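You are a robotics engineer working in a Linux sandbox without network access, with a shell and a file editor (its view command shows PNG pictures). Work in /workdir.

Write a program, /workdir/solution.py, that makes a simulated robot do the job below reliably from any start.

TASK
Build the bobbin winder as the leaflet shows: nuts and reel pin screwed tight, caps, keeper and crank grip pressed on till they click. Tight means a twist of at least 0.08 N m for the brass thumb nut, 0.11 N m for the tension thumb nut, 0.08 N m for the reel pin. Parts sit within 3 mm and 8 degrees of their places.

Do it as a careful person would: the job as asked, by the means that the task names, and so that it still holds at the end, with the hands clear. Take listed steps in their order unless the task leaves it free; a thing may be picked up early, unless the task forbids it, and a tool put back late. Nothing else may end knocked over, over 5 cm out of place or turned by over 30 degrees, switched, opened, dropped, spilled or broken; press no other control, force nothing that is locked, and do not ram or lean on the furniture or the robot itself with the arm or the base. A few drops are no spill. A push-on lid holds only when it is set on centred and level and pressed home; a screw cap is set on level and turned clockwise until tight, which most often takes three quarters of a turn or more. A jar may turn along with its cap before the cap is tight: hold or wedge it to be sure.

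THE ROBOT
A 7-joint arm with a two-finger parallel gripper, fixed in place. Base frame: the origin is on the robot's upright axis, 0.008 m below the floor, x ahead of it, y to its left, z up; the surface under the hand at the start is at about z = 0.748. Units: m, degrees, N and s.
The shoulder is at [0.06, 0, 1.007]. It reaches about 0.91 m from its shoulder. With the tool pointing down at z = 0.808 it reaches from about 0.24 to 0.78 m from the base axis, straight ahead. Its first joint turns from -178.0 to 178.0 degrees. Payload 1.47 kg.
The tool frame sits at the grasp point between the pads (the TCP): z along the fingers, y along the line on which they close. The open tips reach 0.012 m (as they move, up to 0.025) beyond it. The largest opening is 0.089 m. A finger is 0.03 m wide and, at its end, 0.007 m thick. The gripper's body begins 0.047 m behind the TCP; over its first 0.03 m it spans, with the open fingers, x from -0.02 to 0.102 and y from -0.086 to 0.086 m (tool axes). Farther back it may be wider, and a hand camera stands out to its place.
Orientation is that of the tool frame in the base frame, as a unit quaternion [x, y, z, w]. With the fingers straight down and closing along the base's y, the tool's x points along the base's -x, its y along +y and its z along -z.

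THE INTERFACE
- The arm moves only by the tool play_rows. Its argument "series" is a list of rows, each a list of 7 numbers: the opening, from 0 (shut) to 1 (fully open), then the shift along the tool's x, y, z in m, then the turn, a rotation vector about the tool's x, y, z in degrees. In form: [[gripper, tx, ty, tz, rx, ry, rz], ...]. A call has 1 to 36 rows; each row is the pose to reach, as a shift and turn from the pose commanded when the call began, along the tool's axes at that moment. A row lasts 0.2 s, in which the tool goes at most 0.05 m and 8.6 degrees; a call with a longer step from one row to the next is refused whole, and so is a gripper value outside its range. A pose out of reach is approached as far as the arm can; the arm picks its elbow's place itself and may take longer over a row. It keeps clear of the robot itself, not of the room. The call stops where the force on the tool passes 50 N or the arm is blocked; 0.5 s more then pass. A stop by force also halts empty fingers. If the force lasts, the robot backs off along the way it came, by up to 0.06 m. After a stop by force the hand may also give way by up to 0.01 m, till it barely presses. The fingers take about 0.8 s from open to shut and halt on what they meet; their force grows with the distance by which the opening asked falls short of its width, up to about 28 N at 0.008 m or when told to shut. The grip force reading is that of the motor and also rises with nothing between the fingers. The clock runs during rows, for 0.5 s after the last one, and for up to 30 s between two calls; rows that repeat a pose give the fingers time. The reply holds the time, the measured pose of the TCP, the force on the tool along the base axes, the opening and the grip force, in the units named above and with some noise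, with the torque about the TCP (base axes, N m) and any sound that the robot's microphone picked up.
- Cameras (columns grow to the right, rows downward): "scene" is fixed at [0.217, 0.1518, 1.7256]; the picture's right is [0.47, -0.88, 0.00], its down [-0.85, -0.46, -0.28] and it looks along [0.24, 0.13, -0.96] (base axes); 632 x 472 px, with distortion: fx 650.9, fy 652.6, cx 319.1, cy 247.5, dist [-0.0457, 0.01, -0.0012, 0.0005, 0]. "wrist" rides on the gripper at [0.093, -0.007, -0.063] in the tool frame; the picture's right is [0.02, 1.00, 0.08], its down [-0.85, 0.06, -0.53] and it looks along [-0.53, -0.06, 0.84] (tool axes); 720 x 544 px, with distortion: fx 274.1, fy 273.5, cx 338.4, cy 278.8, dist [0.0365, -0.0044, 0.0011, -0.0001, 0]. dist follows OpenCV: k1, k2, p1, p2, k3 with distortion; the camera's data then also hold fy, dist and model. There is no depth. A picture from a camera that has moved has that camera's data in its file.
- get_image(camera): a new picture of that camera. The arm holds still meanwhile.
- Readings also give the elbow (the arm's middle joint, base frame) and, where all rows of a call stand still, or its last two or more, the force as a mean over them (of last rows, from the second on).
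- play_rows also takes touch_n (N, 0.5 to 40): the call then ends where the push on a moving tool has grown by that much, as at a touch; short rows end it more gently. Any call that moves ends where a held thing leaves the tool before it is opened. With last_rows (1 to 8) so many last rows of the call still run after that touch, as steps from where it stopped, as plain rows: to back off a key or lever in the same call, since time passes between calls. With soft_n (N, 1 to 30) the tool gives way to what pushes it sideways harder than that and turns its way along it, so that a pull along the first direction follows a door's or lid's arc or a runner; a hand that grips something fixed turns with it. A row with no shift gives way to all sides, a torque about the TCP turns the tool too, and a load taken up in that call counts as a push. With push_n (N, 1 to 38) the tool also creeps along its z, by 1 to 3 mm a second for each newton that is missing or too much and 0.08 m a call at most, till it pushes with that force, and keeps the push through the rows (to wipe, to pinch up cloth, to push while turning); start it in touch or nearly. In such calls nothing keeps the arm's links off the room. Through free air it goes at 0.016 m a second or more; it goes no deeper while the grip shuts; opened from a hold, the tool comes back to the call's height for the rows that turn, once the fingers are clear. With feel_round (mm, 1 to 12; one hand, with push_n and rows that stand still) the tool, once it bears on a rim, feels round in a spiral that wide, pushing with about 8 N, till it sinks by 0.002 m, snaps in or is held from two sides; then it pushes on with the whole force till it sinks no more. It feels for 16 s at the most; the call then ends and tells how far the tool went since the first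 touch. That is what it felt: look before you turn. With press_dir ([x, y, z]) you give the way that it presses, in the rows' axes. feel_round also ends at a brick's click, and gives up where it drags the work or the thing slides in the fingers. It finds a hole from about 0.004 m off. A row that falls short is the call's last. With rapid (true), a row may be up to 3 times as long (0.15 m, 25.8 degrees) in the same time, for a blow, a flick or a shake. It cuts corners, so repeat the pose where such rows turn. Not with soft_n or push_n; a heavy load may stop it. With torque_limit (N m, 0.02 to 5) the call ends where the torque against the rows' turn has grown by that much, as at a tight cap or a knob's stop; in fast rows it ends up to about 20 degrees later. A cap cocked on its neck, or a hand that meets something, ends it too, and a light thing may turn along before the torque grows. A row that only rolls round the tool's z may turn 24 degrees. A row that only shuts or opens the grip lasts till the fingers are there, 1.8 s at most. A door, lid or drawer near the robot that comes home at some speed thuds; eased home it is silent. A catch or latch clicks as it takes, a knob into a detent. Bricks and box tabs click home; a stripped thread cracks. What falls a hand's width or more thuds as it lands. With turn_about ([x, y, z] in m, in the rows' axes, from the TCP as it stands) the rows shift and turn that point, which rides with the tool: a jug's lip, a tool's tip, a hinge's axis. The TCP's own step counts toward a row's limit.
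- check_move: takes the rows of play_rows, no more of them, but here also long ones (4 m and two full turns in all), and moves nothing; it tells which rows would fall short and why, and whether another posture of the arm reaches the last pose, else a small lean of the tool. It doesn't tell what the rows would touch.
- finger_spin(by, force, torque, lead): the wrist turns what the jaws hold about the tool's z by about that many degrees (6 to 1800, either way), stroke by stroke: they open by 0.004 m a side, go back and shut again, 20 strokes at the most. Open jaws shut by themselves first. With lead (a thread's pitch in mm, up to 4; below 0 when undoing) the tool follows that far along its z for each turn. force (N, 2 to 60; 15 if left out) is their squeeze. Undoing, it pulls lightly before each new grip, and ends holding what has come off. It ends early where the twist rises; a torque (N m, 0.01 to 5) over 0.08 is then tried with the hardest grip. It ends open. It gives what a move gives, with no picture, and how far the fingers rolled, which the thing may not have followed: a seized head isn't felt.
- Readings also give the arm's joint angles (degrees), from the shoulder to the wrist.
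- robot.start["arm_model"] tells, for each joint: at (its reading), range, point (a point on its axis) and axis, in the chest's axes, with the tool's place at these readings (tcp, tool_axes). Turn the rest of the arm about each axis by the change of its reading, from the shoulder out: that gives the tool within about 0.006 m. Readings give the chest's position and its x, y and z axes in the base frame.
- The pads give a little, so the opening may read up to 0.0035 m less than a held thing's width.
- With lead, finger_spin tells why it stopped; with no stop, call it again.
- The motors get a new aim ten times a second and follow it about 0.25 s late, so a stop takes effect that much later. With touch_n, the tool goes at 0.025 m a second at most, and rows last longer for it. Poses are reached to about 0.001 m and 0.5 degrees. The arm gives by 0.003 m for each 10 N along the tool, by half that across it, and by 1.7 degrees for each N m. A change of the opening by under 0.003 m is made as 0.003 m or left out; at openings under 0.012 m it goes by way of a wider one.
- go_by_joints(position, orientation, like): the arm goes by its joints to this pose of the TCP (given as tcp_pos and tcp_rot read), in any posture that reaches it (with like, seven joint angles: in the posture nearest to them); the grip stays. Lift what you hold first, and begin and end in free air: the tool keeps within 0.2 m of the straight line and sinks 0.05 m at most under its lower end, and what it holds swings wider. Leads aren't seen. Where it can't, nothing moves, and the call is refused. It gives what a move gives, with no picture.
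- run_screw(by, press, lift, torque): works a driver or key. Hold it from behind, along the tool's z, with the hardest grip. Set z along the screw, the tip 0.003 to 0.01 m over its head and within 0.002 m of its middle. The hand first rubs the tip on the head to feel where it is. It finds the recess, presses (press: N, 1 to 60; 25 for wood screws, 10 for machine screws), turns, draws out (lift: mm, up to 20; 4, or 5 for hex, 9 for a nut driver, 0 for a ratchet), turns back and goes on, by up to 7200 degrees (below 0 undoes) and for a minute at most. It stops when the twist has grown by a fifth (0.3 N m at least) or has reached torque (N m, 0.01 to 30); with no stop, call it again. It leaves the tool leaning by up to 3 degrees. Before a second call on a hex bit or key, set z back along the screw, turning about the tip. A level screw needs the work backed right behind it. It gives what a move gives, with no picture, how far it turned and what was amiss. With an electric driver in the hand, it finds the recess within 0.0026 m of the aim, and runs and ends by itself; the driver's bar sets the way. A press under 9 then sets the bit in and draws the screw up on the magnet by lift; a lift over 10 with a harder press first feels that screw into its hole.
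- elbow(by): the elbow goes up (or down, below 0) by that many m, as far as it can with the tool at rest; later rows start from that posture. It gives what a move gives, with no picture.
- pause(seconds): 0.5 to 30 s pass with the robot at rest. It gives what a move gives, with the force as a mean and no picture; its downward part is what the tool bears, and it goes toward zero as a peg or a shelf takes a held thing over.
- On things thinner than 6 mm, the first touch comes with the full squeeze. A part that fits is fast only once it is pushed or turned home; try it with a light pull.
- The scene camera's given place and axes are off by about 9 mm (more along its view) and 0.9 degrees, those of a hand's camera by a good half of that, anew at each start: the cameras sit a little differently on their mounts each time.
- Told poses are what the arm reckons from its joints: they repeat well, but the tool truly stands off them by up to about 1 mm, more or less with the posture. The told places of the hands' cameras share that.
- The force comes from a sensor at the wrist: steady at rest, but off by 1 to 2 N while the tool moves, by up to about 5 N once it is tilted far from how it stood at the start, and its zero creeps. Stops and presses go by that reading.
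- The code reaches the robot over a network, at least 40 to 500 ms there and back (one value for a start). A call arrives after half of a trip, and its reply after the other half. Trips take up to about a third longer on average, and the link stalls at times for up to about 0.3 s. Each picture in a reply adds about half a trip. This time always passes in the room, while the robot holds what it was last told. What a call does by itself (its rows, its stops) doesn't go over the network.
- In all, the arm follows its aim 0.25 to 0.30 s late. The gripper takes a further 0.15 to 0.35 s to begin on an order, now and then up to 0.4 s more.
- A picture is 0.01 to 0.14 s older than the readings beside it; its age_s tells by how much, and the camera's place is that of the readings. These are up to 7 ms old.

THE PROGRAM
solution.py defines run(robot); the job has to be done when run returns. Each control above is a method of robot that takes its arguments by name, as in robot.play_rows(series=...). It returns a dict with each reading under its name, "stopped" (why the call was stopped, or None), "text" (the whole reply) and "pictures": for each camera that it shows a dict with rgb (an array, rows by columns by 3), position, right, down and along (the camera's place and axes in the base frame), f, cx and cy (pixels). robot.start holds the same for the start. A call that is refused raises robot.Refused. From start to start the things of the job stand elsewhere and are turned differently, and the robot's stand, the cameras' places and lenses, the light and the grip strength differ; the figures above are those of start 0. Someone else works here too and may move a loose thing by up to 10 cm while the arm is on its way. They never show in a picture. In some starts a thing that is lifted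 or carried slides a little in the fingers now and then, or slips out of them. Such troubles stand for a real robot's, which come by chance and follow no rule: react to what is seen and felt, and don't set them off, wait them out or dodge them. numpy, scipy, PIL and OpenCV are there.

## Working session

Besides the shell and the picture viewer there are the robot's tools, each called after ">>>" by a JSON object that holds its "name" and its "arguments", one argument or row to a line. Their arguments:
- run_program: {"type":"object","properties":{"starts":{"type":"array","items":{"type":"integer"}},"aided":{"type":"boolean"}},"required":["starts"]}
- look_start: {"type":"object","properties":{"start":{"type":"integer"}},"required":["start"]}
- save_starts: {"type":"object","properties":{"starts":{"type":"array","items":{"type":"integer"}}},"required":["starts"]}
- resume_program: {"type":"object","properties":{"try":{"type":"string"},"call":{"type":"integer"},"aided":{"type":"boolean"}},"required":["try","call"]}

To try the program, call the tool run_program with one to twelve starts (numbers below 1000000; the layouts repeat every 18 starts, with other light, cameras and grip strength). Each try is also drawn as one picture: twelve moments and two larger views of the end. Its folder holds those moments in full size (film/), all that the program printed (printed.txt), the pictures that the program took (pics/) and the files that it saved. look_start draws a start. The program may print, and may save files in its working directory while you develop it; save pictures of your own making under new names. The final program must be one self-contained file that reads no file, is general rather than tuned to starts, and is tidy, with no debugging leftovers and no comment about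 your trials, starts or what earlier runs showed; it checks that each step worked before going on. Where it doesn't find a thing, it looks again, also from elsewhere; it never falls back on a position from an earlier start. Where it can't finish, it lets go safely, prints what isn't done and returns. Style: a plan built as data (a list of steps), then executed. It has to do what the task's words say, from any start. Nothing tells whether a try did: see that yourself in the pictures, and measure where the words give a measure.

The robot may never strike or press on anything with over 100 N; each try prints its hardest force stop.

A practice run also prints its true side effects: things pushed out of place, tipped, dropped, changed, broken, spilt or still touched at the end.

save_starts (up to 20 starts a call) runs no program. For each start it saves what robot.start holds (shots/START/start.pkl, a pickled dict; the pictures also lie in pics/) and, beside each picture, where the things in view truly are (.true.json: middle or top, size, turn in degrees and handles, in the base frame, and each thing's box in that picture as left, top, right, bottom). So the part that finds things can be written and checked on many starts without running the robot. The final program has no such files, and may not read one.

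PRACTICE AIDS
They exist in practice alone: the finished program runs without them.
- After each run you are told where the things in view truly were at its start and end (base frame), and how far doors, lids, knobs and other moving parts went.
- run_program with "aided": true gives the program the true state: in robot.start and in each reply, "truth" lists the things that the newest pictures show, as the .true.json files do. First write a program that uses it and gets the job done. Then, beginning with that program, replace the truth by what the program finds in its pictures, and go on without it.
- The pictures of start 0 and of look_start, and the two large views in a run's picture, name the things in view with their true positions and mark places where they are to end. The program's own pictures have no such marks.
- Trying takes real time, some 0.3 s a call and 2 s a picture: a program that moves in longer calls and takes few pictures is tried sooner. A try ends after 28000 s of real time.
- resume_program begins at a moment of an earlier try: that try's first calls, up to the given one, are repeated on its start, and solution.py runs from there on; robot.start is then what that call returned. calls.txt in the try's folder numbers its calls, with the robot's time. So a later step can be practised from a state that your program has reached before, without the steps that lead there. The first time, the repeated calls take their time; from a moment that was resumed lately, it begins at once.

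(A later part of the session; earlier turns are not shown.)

```bash
cd /workdir && wc -l src/*.py && cat mk.sh
```

```text
    57 src/a_head.py
    69 src/b_kin.py
   137 src/c_view.py
   247 src/d_shape.py
   113 src/e_base.py
    88 src/f_table.py
   325 src/g_find.py
   112 src/h_arm.py
   159 src/i_space.py
   265 src/j_bench.py
   120 src/k_grasp.py
   489 src/l_job.py
    16 src/m_run.py
  2197 total
#!/bin/bash
cd /workdir; cat src/*.py x_log.py x_run.py > solution.py; python3 -m py_compile solution.py
```

```bash
cd /workdir && cat src/l_job.py
```

```text
# A part goes on a post: its foot passes the entry height and ends at the seat (nominal mm over the plate).
Step = namedtuple("Step", "part post entry seat finish twist", defaults=("set", 0.0))
STEPS = [
    Step("spacer collar", "wheel post", 37, 0),
    Step("spacer collar", "idler post", 30.3, 0),
    Step("spacer collar", "spindle post", 16.8, 0),
    Step("spindle pulley", "spindle post", 16.8, 7.7),
    Step("hand wheel", "wheel post", 37, 7.7),
    Step("idler wheel", "idler post", 30.3, 7.7),
    Step("brass thumb nut", "wheel post", 37, 28.3, "screw", 0.08),
    Step("idler cap", "idler post", 30.3, 21.6, "press"),
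    Step("crank grip", "crank pin", 33.7, 18.0, "press"),
    Step("bobbin", "spindle post", 39.7, 19.5),
    Step("bobbin keeper", "spindle post", 39.7, 31.3, "press"),
    Step("tension disc", "tension post", 35.5, 7.7),
    Step("tension disc", "tension post", 35.5, 10.7),
    Step("tension spring", "tension post", 35.5, 13.7),
    Step("tension thumb nut", "tension post", 35.5, 26.3, "screw", 0.11),
    Step("reel pin", "reel boss", 7.7, 1.2, "screw", 0.08),
    Step("felt washer", "reel boss", 77.2, 17.5),
    Step("thread reel", "reel boss", 77.2, 21.5),
    Step("reel cap", "reel boss", 77.2, 68.8, "press"),
]
THREAD = 1.0 * MM


class Job:
    """Carries out the steps."""

    def __init__(self, robot):
        self.arm = Arm(robot)
        self.bench = Bench(self.arm)
        self.sought, self.hold, self.last_seen, self.crank = None, None, None, 0.0
        self.near_post, self.base_moved, self.doubted, self.fumbled = False, False, False, []

    def prepare(self):
        self.bench.find_base()
        self.bench.feel_plate()
        self.stand_back()
        self.bench.missing = [step.part for step in STEPS] + ["pin holder"]
        self.bench.search()

    def local(self, step, height):
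        if step.post == "crank pin":
            return POSTS["wheel post"] + CRANK_THROW * level(self.crank) + height * UP
        return POSTS[step.post] + height * UP

    def target(self, step, height=None):
        base = self.bench.base
        return Body(step.part, base.place(self.local(step, step.seat if height is None else height)), UP, base.scale)

    def travel(self, space, pose):
        """Goes to a pose, low over the table if a part is held and over everything if not."""
        self.arm.lift_elbow()
        if self.hold:
            self.arm.follow(space.route(pose, 0.0, bounds(self.hold)))
        else:
            self.arm.follow(space.route(pose, space.table + HIGH * (apart(pose[0], self.arm.tcp) > 0.03)))

    def stand_back(self):
        """Lifts the empty hand clear of everything and opens it, so that the camera sees between the fingers."""
        arm, space = self.arm, self.bench.space()
        arm.rise(space.table + HIGH)
        inward, heading = (self.bench.base.top - arm.tcp) * [1, 1, 0], heading_and_pitch(arm.tool)[0]
        poses = [arm.pose] + [(np.r_[(arm.tcp + share * inward)[:2], space.table + HIGH], facing(heading + swing))
                              for share in (0.25, 0.5, 0.75, 1) for swing in (0, 40, -40, 90, -90)]
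        first = space.allows(poses, finger_boxes(FULL_WIDTH), 0.008).argmax()
        if first:
            self.travel(space, poses[first])
        arm.grip(FULL_WIDTH)

    def locate(self, name):
        bench = self.bench
        for near in [self.last_seen] * (self.last_seen is not None) + [None, None]:
            if any(body.name == name for body in bench.loose) and (name not in bench.missing or near is None):
                break
            self.stand_back()
            bench.search(near)
        self.last_seen = None
        bodies = [body for body in bench.loose if body.name == name]
        if not bodies:
            raise Trouble(f"the {name} was not found")
        self.sought = min(bodies, key=lambda body: body.tilt + apart(body.foot, bench.base.top))
        self.last_seen = self.sought.middle
        return self.sought

    def grips(self, body):
        return abs(self.arm.width - grip_width(body) + 0.5 * MM) < 2.5 * MM

    def seize(self, body, p, R):
        """Slides the fingers round a part till they are in that pose, and shuts them on it."""
        arm = self.arm
        arm.move(p - 0.010 * R[:, 2], R, 0.005, touch_n=5)
        if arm.stopped or not arm.move(p, R, 0.004, touch_n=5) and np.linalg.norm(p - arm.tcp) > 1.5 * MM:
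            raise Trouble(f"the fingers met something on their way to the {body.name}")
        hold, opening = squared(body.within(*arm.pose)), arm.opening
        arm.grip(0)
        if not self.grips(body):
            arm.grip(opening)
            raise Trouble(f"the fingers did not close on the {body.name}")
        self.hold = hold

    def shift_on_table(self, body):
        """How far a part stands from where it was thought to. One that doesn't show in the hand's shade is sought once more."""
        view = self.bench.look()
        view.shade = 0.7
        score, seen = slide([view], body, NUDGES)
        shift = fit_body([view], seen, np.eye(3)[:2] * MM).foot - body.foot
        self.arm.robot.say("seen %.2f" % score, shift[:2] * 1e3)
        self.doubted = score < 0.1 and not self.doubted
        if self.doubted:
            raise Trouble(f"the {body.name} is no longer where it was")
        return shift * ramp(np.linalg.norm(shift), -0.5 * MM, 1.5 * MM) * (score > 0.1)

    def ways_to_take(self, body, tilt=0):
        """Grasps of a part, the best first, but those like one that has just failed last."""
        ways = itertools.islice(grasps(self.bench.space(body), body, tilt), 60)
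        if not self.fumbled:
            return ways
        return sorted(ways, key=lambda grasp: sum(np.linalg.norm(grasp.pose[1] - R) < 0.5 for R in self.fumbled))

    def take(self, body, grasp):
        """Looks at the part once more, and picks it up."""
        arm, bench = self.arm, self.bench
        arm.grip(grip_width(body) + grasp.slack)
        self.travel(bench.space(), hover(grasp))
        bench.lose(body)
        arm.robot.say("take", body.name, 0, "[] hold", grasp.hold.foot * 1e3, np.round(heading_and_pitch(grasp.pose[1])))
        shift = self.shift_on_table(body)
        self.fumbled.append(grasp.pose[1])
        self.seize(body.posed(body.middle + shift), grasp.pose[0] + shift, grasp.pose[1])
        self.fumbled.pop()
        if body.name in HOLDERS:
            bench.pedestals.append(body.foot)
        arm.rise(arm.tcp[2] + LIFT)
        self.check_hold()

    def check_hold(self):
        if not self.arm.holds:
            raise Trouble(f"the {self.hold.name} slipped from the fingers")

    def resting_place(self, hold, tilt, near, ignored=None):
        """A pose in which to set a held part down with that tilt, and how it will then lie; None if there is none."""
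        space, exact, pitch = self.bench.space(ignored), pitch_for(hold, tilt), best_pitch(hold, tilt)
        if not can_rest(hold, tilt):
            return None
        for spot in self.bench.free_spots(near, hold.height / 2 if tilt else hold.radius, hold.name == "crank grip" and not tilt):
            poses = []
            for heading in range(0, 360, 20):
                R = facing(heading, pitch)
                turned = hold.moved(0, R)
                poses.append((spot - np.r_[turned.middle[:2], turned.hull()[:, 2].min()], R))
            poses = list(itertools.compress(poses, space.allows(poses, fingers_round(hold), 0.005)))
            while poses:
                pose = space.pick_of(poses, fingers_round(hold))
                axis = UP if tilt == 0 else facing(heading_and_pitch(pose[1])[0], exact) @ hold.axis
                body = hold.posed(spot + (hold.height / 2 if tilt == 0 else hold.radius) * UP, axis)
                if tilt == 0 or next(grasps(space, body), None):
                    return pose, body
                poses = [other for other in poses if other is not pose]
        return None

    def set_down(self, pose, body):
        arm, (p, R) = self.arm, pose
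        self.travel(self.bench.space(), (p + 0.020 * UP, R))
        arm.move(p - 0.006 * UP, R, 0.003, touch_n=3)
        arm.grip(grip_width(body) + SLACK)
        self.hold, self.last_seen = None, body.middle
        arm.rise(arm.tcp[2] + body.height + 0.015)

    def rearrange(self, body):
        """Sets a part that can't go straight to its post down upright in the open, or at least lying handily."""
        for tilt in (0, 90) if body.tilt > 45 else (0,):
            tried = []
            for grasp in self.ways_to_take(body, tilt):
                if all(np.linalg.norm(grasp.hold.at(-15) - hold.at(-15)) > 2 * MM for hold in tried):
                    tried.append(grasp.hold)
                    rest = self.resting_place(grasp.hold, tilt, body.middle, body)
                    if rest:
                        self.take(body, grasp)
                        return self.set_down(*rest)
        raise Trouble(f"the hand can't get at the {body.name}")

    def pose_on_post(self, step, hold, heading=None):
        """The pose in which the held part is on its seat; None if the hand can't be there."""
        space, target, fingers = self.bench.space(), self.target(step), fingers_round(hold, 0.007)
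        headings = self.bench.base.yaw + np.arange(0, 360, 10) if heading is None else [heading]
        poses = [(target.foot - R @ hold.foot, R) for R in (facing(way, pitch_for(hold)) for way in headings)]
        above = (step.entry - step.seat + 16) * MM * UP
        fine = space.allows(poses, fingers, 0.0) & space.allows([(p + above, R) for p, R in poses], fingers)
        costs = np.abs(np.sin(np.radians(np.subtract(headings, self.bench.base.yaw))))
        if step.finish == "screw":
            costs = -np.cumprod([np.roll(fine, k) for k in range(16)], 0).sum(0) / 8
        return space.pick_of(list(itertools.compress(poses, fine)), fingers, costs[fine], 0.0) if fine.any() else None

    def fetch(self, step):
        """Gets the step's part into the hand so that it can go on its post; gives the hand's heading there, if that matters."""
        bench = self.bench
        for _ in range(5):
            body = self.locate(step.part)
            if body.tilt == 0:
                wheel = step.part == "hand wheel"
                swing = bench.base.yaw - bench.crank_heading(self.views_of_wheel(body), body) if wheel else None
                for grasp in self.ways_to_take(body):
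                    heading = heading_and_pitch(grasp.pose[1])[0] + swing if wheel else None
                    if self.pose_on_post(step, grasp.hold, heading):
                        self.take(body, grasp)
                        return heading
            self.rearrange(body)
        raise Trouble(f"the {step.part} could not be stood up")

    def views_of_wheel(self, wheel):
        return self.bench.views_round(wheel.at(15), 0.12, self.bench.stands[0].heading + np.array([-70, 70]))

    def views_of_post(self, step):
        """Views of the step's place from both sides of the base."""
        bench = self.bench
        self.stand_back()
        for _ in range(2):
            views = bench.views_round(self.target(step).middle, 0.12, bench.base.yaw + np.array([-90, 90]))
            if bench.follow_base(views):
                return views
            bench.find_base_again()
        raise Trouble("the base can't be made out")

    def note_crank(self, views, name="crank pin"):
        bench = self.bench
        others = [body for body in bench.assembly() if body.name != "crank pin"]
        wheel = next(body for body in others if body.name == "hand wheel")
        self.crank = wrap(bench.crank_heading([view.past(others) for view in views], wheel, name) - bench.base.yaw)
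        self.arm.robot.say("crank", self.crank)
        pin = POSTS["wheel post"] + CRANK_THROW * level(self.crank) + 17.7 * UP
        bench.built = [entry for entry in bench.built if entry[0] != "crank pin"] + [("crank pin", pin)]

    def set_crank(self, step):
        """Turns the crank by its grip till it points at the idler, as on the leaflet."""
        for tries_left in (2, 1, 0):
            self.note_crank(self.views_of_post(step), step.part)
            if abs(self.crank) < 3 or not tries_left or not self.take_on_post(step, 0):
                return
            p, R = self.arm.pose
            arc = np.linspace(self.crank, 0, int(abs(self.crank) / 5) + 2)[1:]
            self.arm.play([(p + CRANK_THROW * MM * (level(angle) - level(self.crank)) @ turn(UP, -self.bench.base.yaw), R)
                           for angle in arc], touch_n=6)
            self.let_go_on_post(step)

    def above_seat(self, step):
        """How far the held part is above its seat, in nominal mm."""
        return (self.hold.moved(*self.arm.pose).foot - self.target(step).foot)[2] / (MM * self.hold.scale)

    def bring(self, step, heading):
        """Brings the held part to just above its post."""
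        arm, bench = self.arm, self.bench
        pose = self.pose_on_post(step, self.hold, heading)
        if not pose:
            raise Trouble(f"the hand can't bring the {step.part} to its post")
        R = pose[1]
        self.travel(bench.space(), (self.target(step, step.entry + 14).foot - R @ self.hold.foot, R))
        view = bench.look()
        if not bench.follow_base([view.past([self.hold.moved(*arm.pose)])]):
            self.base_moved = True
            raise Trouble("the base is no longer where it was")
        arm.robot.say("inhand [0 0]")
        arm.move(self.target(step, step.entry + 6).foot - R @ self.hold.foot, R, 0.004, touch_n=5)

    def lower(self, step):
        """Lowers the held part down its post as far as it goes lightly, feeling round wherever it catches."""
        arm = self.arm
        R = facing(heading_and_pitch(arm.tool)[0], pitch_for(self.hold))
        threaded = step.entry - step.seat + (4 if step.finish == "screw" else -3.5)
        goal = self.target(step, step.seat - 3).foot - R @ self.hold.foot
        for tries_left in (3, 2, 1, 0):
            arm.move(goal, R, 0.003, touch_n=5)
            self.check_hold()
            if self.above_seat(step) < (2 if step.finish == "set" else threaded) or not tries_left:
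                break
            arm.robot.say("caught", self.above_seat(step))
            arm.feel_round(2 if self.above_seat(step) < threaded else 4)
            goal = np.r_[arm.tcp[:2], goal[2]]
        if self.above_seat(step) > threaded:
            raise Trouble(f"the {step.part} did not go onto its post")

    def let_go_on_post(self, step):
        target = self.target(step)
        self.arm.grip(grip_width(target) + 0.007)
        self.hold, self.last_seen = None, target.foot
        top = max(self.target(step, step.entry).foot[2], target.foot[2] + target.height + 0.004)
        self.arm.rise(top + tip_reach(self.arm.width) + 0.014)

    def press(self, step):
        """Presses a cap with the shut finger tips till it clicks."""
        arm, target, space = self.arm, self.target(step), self.bench.space()
        home = target.foot + (target.height + tip_reach(0)) * UP
        pose = space.pick_of([(home, facing(heading)) for heading in range(0, 360, 10)], finger_boxes(0))
        if not pose:
            raise Trouble(f"the hand can't get onto the {step.part}")
        arm.grip(0)
        self.travel(space, (home + 0.016 * UP, pose[1]))
        arm.move(home - 0.003 * UP, pose[1], 0.003, touch_n=4)
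        rest = arm.force
        for _ in range(20):
            push, off = arm.force - rest, arm.tcp - home
            if arm.clicks and push[2] > 12 or np.linalg.norm(push) > 42 or off[2] < -0.004:
                break
            if not arm.move(arm.tcp + (0.2 * MM * push - off) * [1, 1, 0] - (0.004 if push[2] < 25 else 0.002) * UP, step=0.002):
                break
        arm.robot.say("pressed", (arm.tcp - home) * 1e3, arm.force)
        arm.rise(home[2] + 0.018)
        arm.grip(grip_width(target) + SLACK)
        if not arm.clicks:
            raise Trouble(f"the {step.part} did not click")

    def turned(self, step, angles):
        """The hand's poses as it turns clockwise about the step's post and follows the thread down."""
        axis, (p, R) = self.target(step).foot, self.arm.pose
        if apart(p, axis) < 2 * MM:
            axis = p
        return [(axis + turn(UP, -angle) @ (p - axis) - THREAD * angle / 360 * UP, turn(UP, -angle) @ R) for angle in angles]

    def stroke_on(self, part, depth):
        """The heading from which fingers that cover this much (mm) of a part can turn it furthest: its length and pose."""
        centre = part.at(part.band[2] - depth) + tip_reach(grip_width(part)) * UP
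        headings = heading_and_pitch(self.arm.tool)[0] + np.arange(185, -186, -5)
        fine = self.bench.space().allows([(centre, facing(way)) for way in headings], fingers_round(part, 0.005), 0.0015)
        runs = np.cumprod([np.r_[fine[k:], np.zeros(k)] for k in range(34)], 0).sum(0)
        first = np.argmax(runs - np.abs(np.arange(len(runs)) - 4) / 100)
        return 5.0 * (runs[first] - 1), (centre, facing(headings[first]))

    def start_thread(self, step):
        """Turns the held part onto its thread under a light push, till it resists a pull."""
        arm, fingers = self.arm, fingers_round(self.hold, 0.005)
        for _ in range(3):
            poses = self.turned(step, np.arange(0, 121 if abs(pitch_for(self.hold)) < 5 else 46, 5))
            poses = leading(poses, self.bench.space().allows(poses, fingers, 0.0)) or poses[:1]
            pull = arm.bear_down(poses, 5, 5, torque_limit=0.12)
            arm.robot.say("pull", len(poses), pull, self.above_seat(step))
            self.check_hold()
            if pull > 1.5:
                return arm.move(arm.tcp - GIVE * pull * UP)
            arm.follow([(p + 0.004 * UP, R) for p, R in poses[::-1]])
            self.lower(step)
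            arm.feel_round(4)
        raise Trouble(f"the {step.part} did not take on its thread")

    def twist(self, step, stroke):
        """Grips the part and turns it by up to that stroke; gives how far it went, and whether it then bears the twist with a margin."""
        arm = self.arm
        rest, zero, before = arm.force, arm.torque[2], heading_and_pitch(arm.tool)[0]
        arm.grip(0)
        if not self.grips(self.target(step)):
            raise Trouble(f"the {step.part} was lost while it was turned")
        centring = 0.2 * MM * (arm.force - rest) * [1, 1, 0] * (apart(arm.force, rest) > 2)
        arm.play([(p + centring, R) for p, R in self.turned(step, np.linspace(0, stroke, int(stroke / 8) + 2)[1:])], torque_limit=0.08)
        done, firm = wrap(before - heading_and_pitch(arm.tool)[0] - 90) + 90, 0
        easy = 0 if arm.stopped or arm.torque[2] - zero > 0.04 else 3
        while easy < (12 if firm else 3):
            twist = arm.torque[2] - zero
            easy, firm = (0 if twist > 0.04 else easy + 1), firm + (twist > 1.4 * step.twist)
            if twist > 1.9 * step.twist or firm > 7 and twist > 1.4 * step.twist:
                arm.robot.say("tight", twist, firm)
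                return done, True
            if done > stroke - 2:
                break
            arm.play(self.turned(step, (1.5, 3)))
            done += 3
        return done, False

    def screw(self, step):
        """Turns a part down its thread, stroke by stroke, till it is tight; gives the degrees that took."""
        self.start_thread(step)
        run, total = np.clip(self.above_seat(step), 0, 5.7), 0.0
        _, low, high = BANDS[step.part]
        self.hold = None
        while total < 4500:
            part = self.target(step, step.seat + max(run - THREAD / MM * total / 360, 0))
            self.arm.grip(grip_width(part) + 0.005)
            stroke, pose = max((self.stroke_on(part, depth) for depth in (high - low, 4.5)), key=lambda option: option[0])
            if stroke < 20:
                raise Trouble(f"there is no room to turn the {step.part}")
            self.roll_to(pose, part)
            done, tight = self.twist(step, stroke)
            total += max(done, 20)
            if tight:
                self.arm.robot.say("total", total)
                return total
        raise Trouble(f"the {step.part} did not get tight")

    def roll_to(self, pose, part):
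        """Rolls the open fingers round a part to a pose, rising over whatever is in the way."""
        arm, space, (p, R) = self.arm, self.bench.space(), pose
        arm.lift_elbow()
        rolls = space.postures(np.array([p, arm.tcp]), np.array([R, arm.tool]))[0][:, 6]
        swings = [turn(UP, angle) @ R for angle in np.linspace(rolls[0] - rolls[1], 0, 24)]
        for rise in np.arange(0, 0.03, 0.003) + max(arm.tcp[2] - p[2] - MM, 0):
            path = [(p + rise * UP, S) for S in swings]
            if abs(heading_and_pitch(arm.tool)[1]) < 5 and space.allows(path, fingers_round(part, 0.005), 0.0008)[1:].all():
                return arm.follow([path[0], path[12], path[-1], pose])
        self.travel(self.bench.space(added=[part]), pose)

    def height_on_post(self, step, views):
        """How far (mm) above its seat the pictures show the part; None if they don't show it on its post."""
        rises = np.arange(-1, step.entry - step.seat + 1, 0.5)
        views = [view.past(self.bench.assembly()) for view in views]
        scores = agreement(views, self.target(step), lattice([0], [0], rises)) * np.where(rises < 1.6, 1.5, 1.0)
        self.arm.robot.say("onpost %.2f" % scores.max(), rises[scores.argmax()])
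        return rises[scores.argmax()] if scores.max() > 0.16 else None

    def take_on_post(self, step, rise):
        """Takes hold of the step's part if it is on its post, about so far above its seat; tells whether it is."""
        arm, part = self.arm, self.target(step, step.seat + (rise if rise and rise > 2 else 0))
        reach = tip_reach(grip_width(part)) + max(part.band[1], 1) * MM
        pose = self.pose_on_post(step, part._replace(foot=reach * UP, axis=-UP))
        if pose:
            arm.grip(grip_width(part) + 0.007)
            self.travel(self.bench.space(), (pose[0] + (step.entry - step.seat + 16) * MM * UP + part.height * UP, pose[1]))
            try:
                self.seize(part, part.foot + reach * UP, pose[1])
            except Trouble:
                arm.rise(self.bench.base.table + HIGH)
        return self.hold is not None

    def attempt(self, step):
        arm, bench = self.arm, self.bench
        if self.base_moved:
            self.stand_back()
            bench.find_base_again()
            self.base_moved = False
        felt = self.near_post and self.take_on_post(step, self.height_on_post(step, self.views_of_post(step)))
        if not felt:
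            self.near_post = False
            if step.post == "crank pin":
                self.note_crank(self.views_of_post(step))
            self.bring(step, self.fetch(step))
            arm.clicks = 0
        self.near_post = True
        self.lower(step)
        arm.robot.say("left", self.above_seat(step))
        home = self.screw(step) > 1400 if step.finish == "screw" else self.above_seat(step) < 2 or step.finish == "press"
        self.let_go_on_post(step)
        if step.finish == "press":
            self.press(step)
        if step.post == "crank pin":
            self.set_crank(step)
        views = [bench.look()]
        if not (home and (self.height_on_post(step, views) is not None or felt)):
            views = self.views_of_post(step)
            rise = self.height_on_post(step, views)
            if rise is None or rise > 2:
                raise Trouble(f"the {step.part} is not seen on its seat")
        bench.missing.remove(step.part)
        bench.built.append((step.part, self.local(step, step.seat)))
        if step.part in ("hand wheel", "idler wheel"):
            self.note_crank(views)

    def free_hand(self, step):
        """Leaves whatever the hand holds on its post or sets it down, and lifts the hand clear."""
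        arm = self.arm
        if self.hold and arm.holds:
            clear = (step.entry - step.seat + 14 - self.above_seat(step)) * MM * self.near_post
            if clear <= 0 or arm.move(arm.tcp + clear * UP, step=0.004, touch_n=4):
                rest = self.resting_place(self.hold, 0, arm.tcp) or self.resting_place(self.hold, 90, arm.tcp)
                self.near_post = False
                if rest:
                    self.set_down(*rest)
        if self.hold:
            self.hold, self.last_seen = None, arm.tcp
        if arm.holds:
            arm.grip(arm.width + 0.007)
        arm.rise(self.bench.base.table + HIGH)

    def do(self, step):
        self.sought, self.last_seen, self.near_post, self.fumbled = None, None, False, []
        for again in range(6):
            try:
                if again:
                    self.bench.lose(self.sought)
                    self.free_hand(step)
                return self.attempt(step)
            except MISHAPS as mishap:
                self.arm.robot.say("TROUBLE", mishap)
                print(f"{step.part}: {mishap}")
        raise Trouble(f"the {step.part} could not be fitted")

    def withdraw(self, step):
        if self.bench.base:
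            self.free_hand(step)
            self.stand_back()
```

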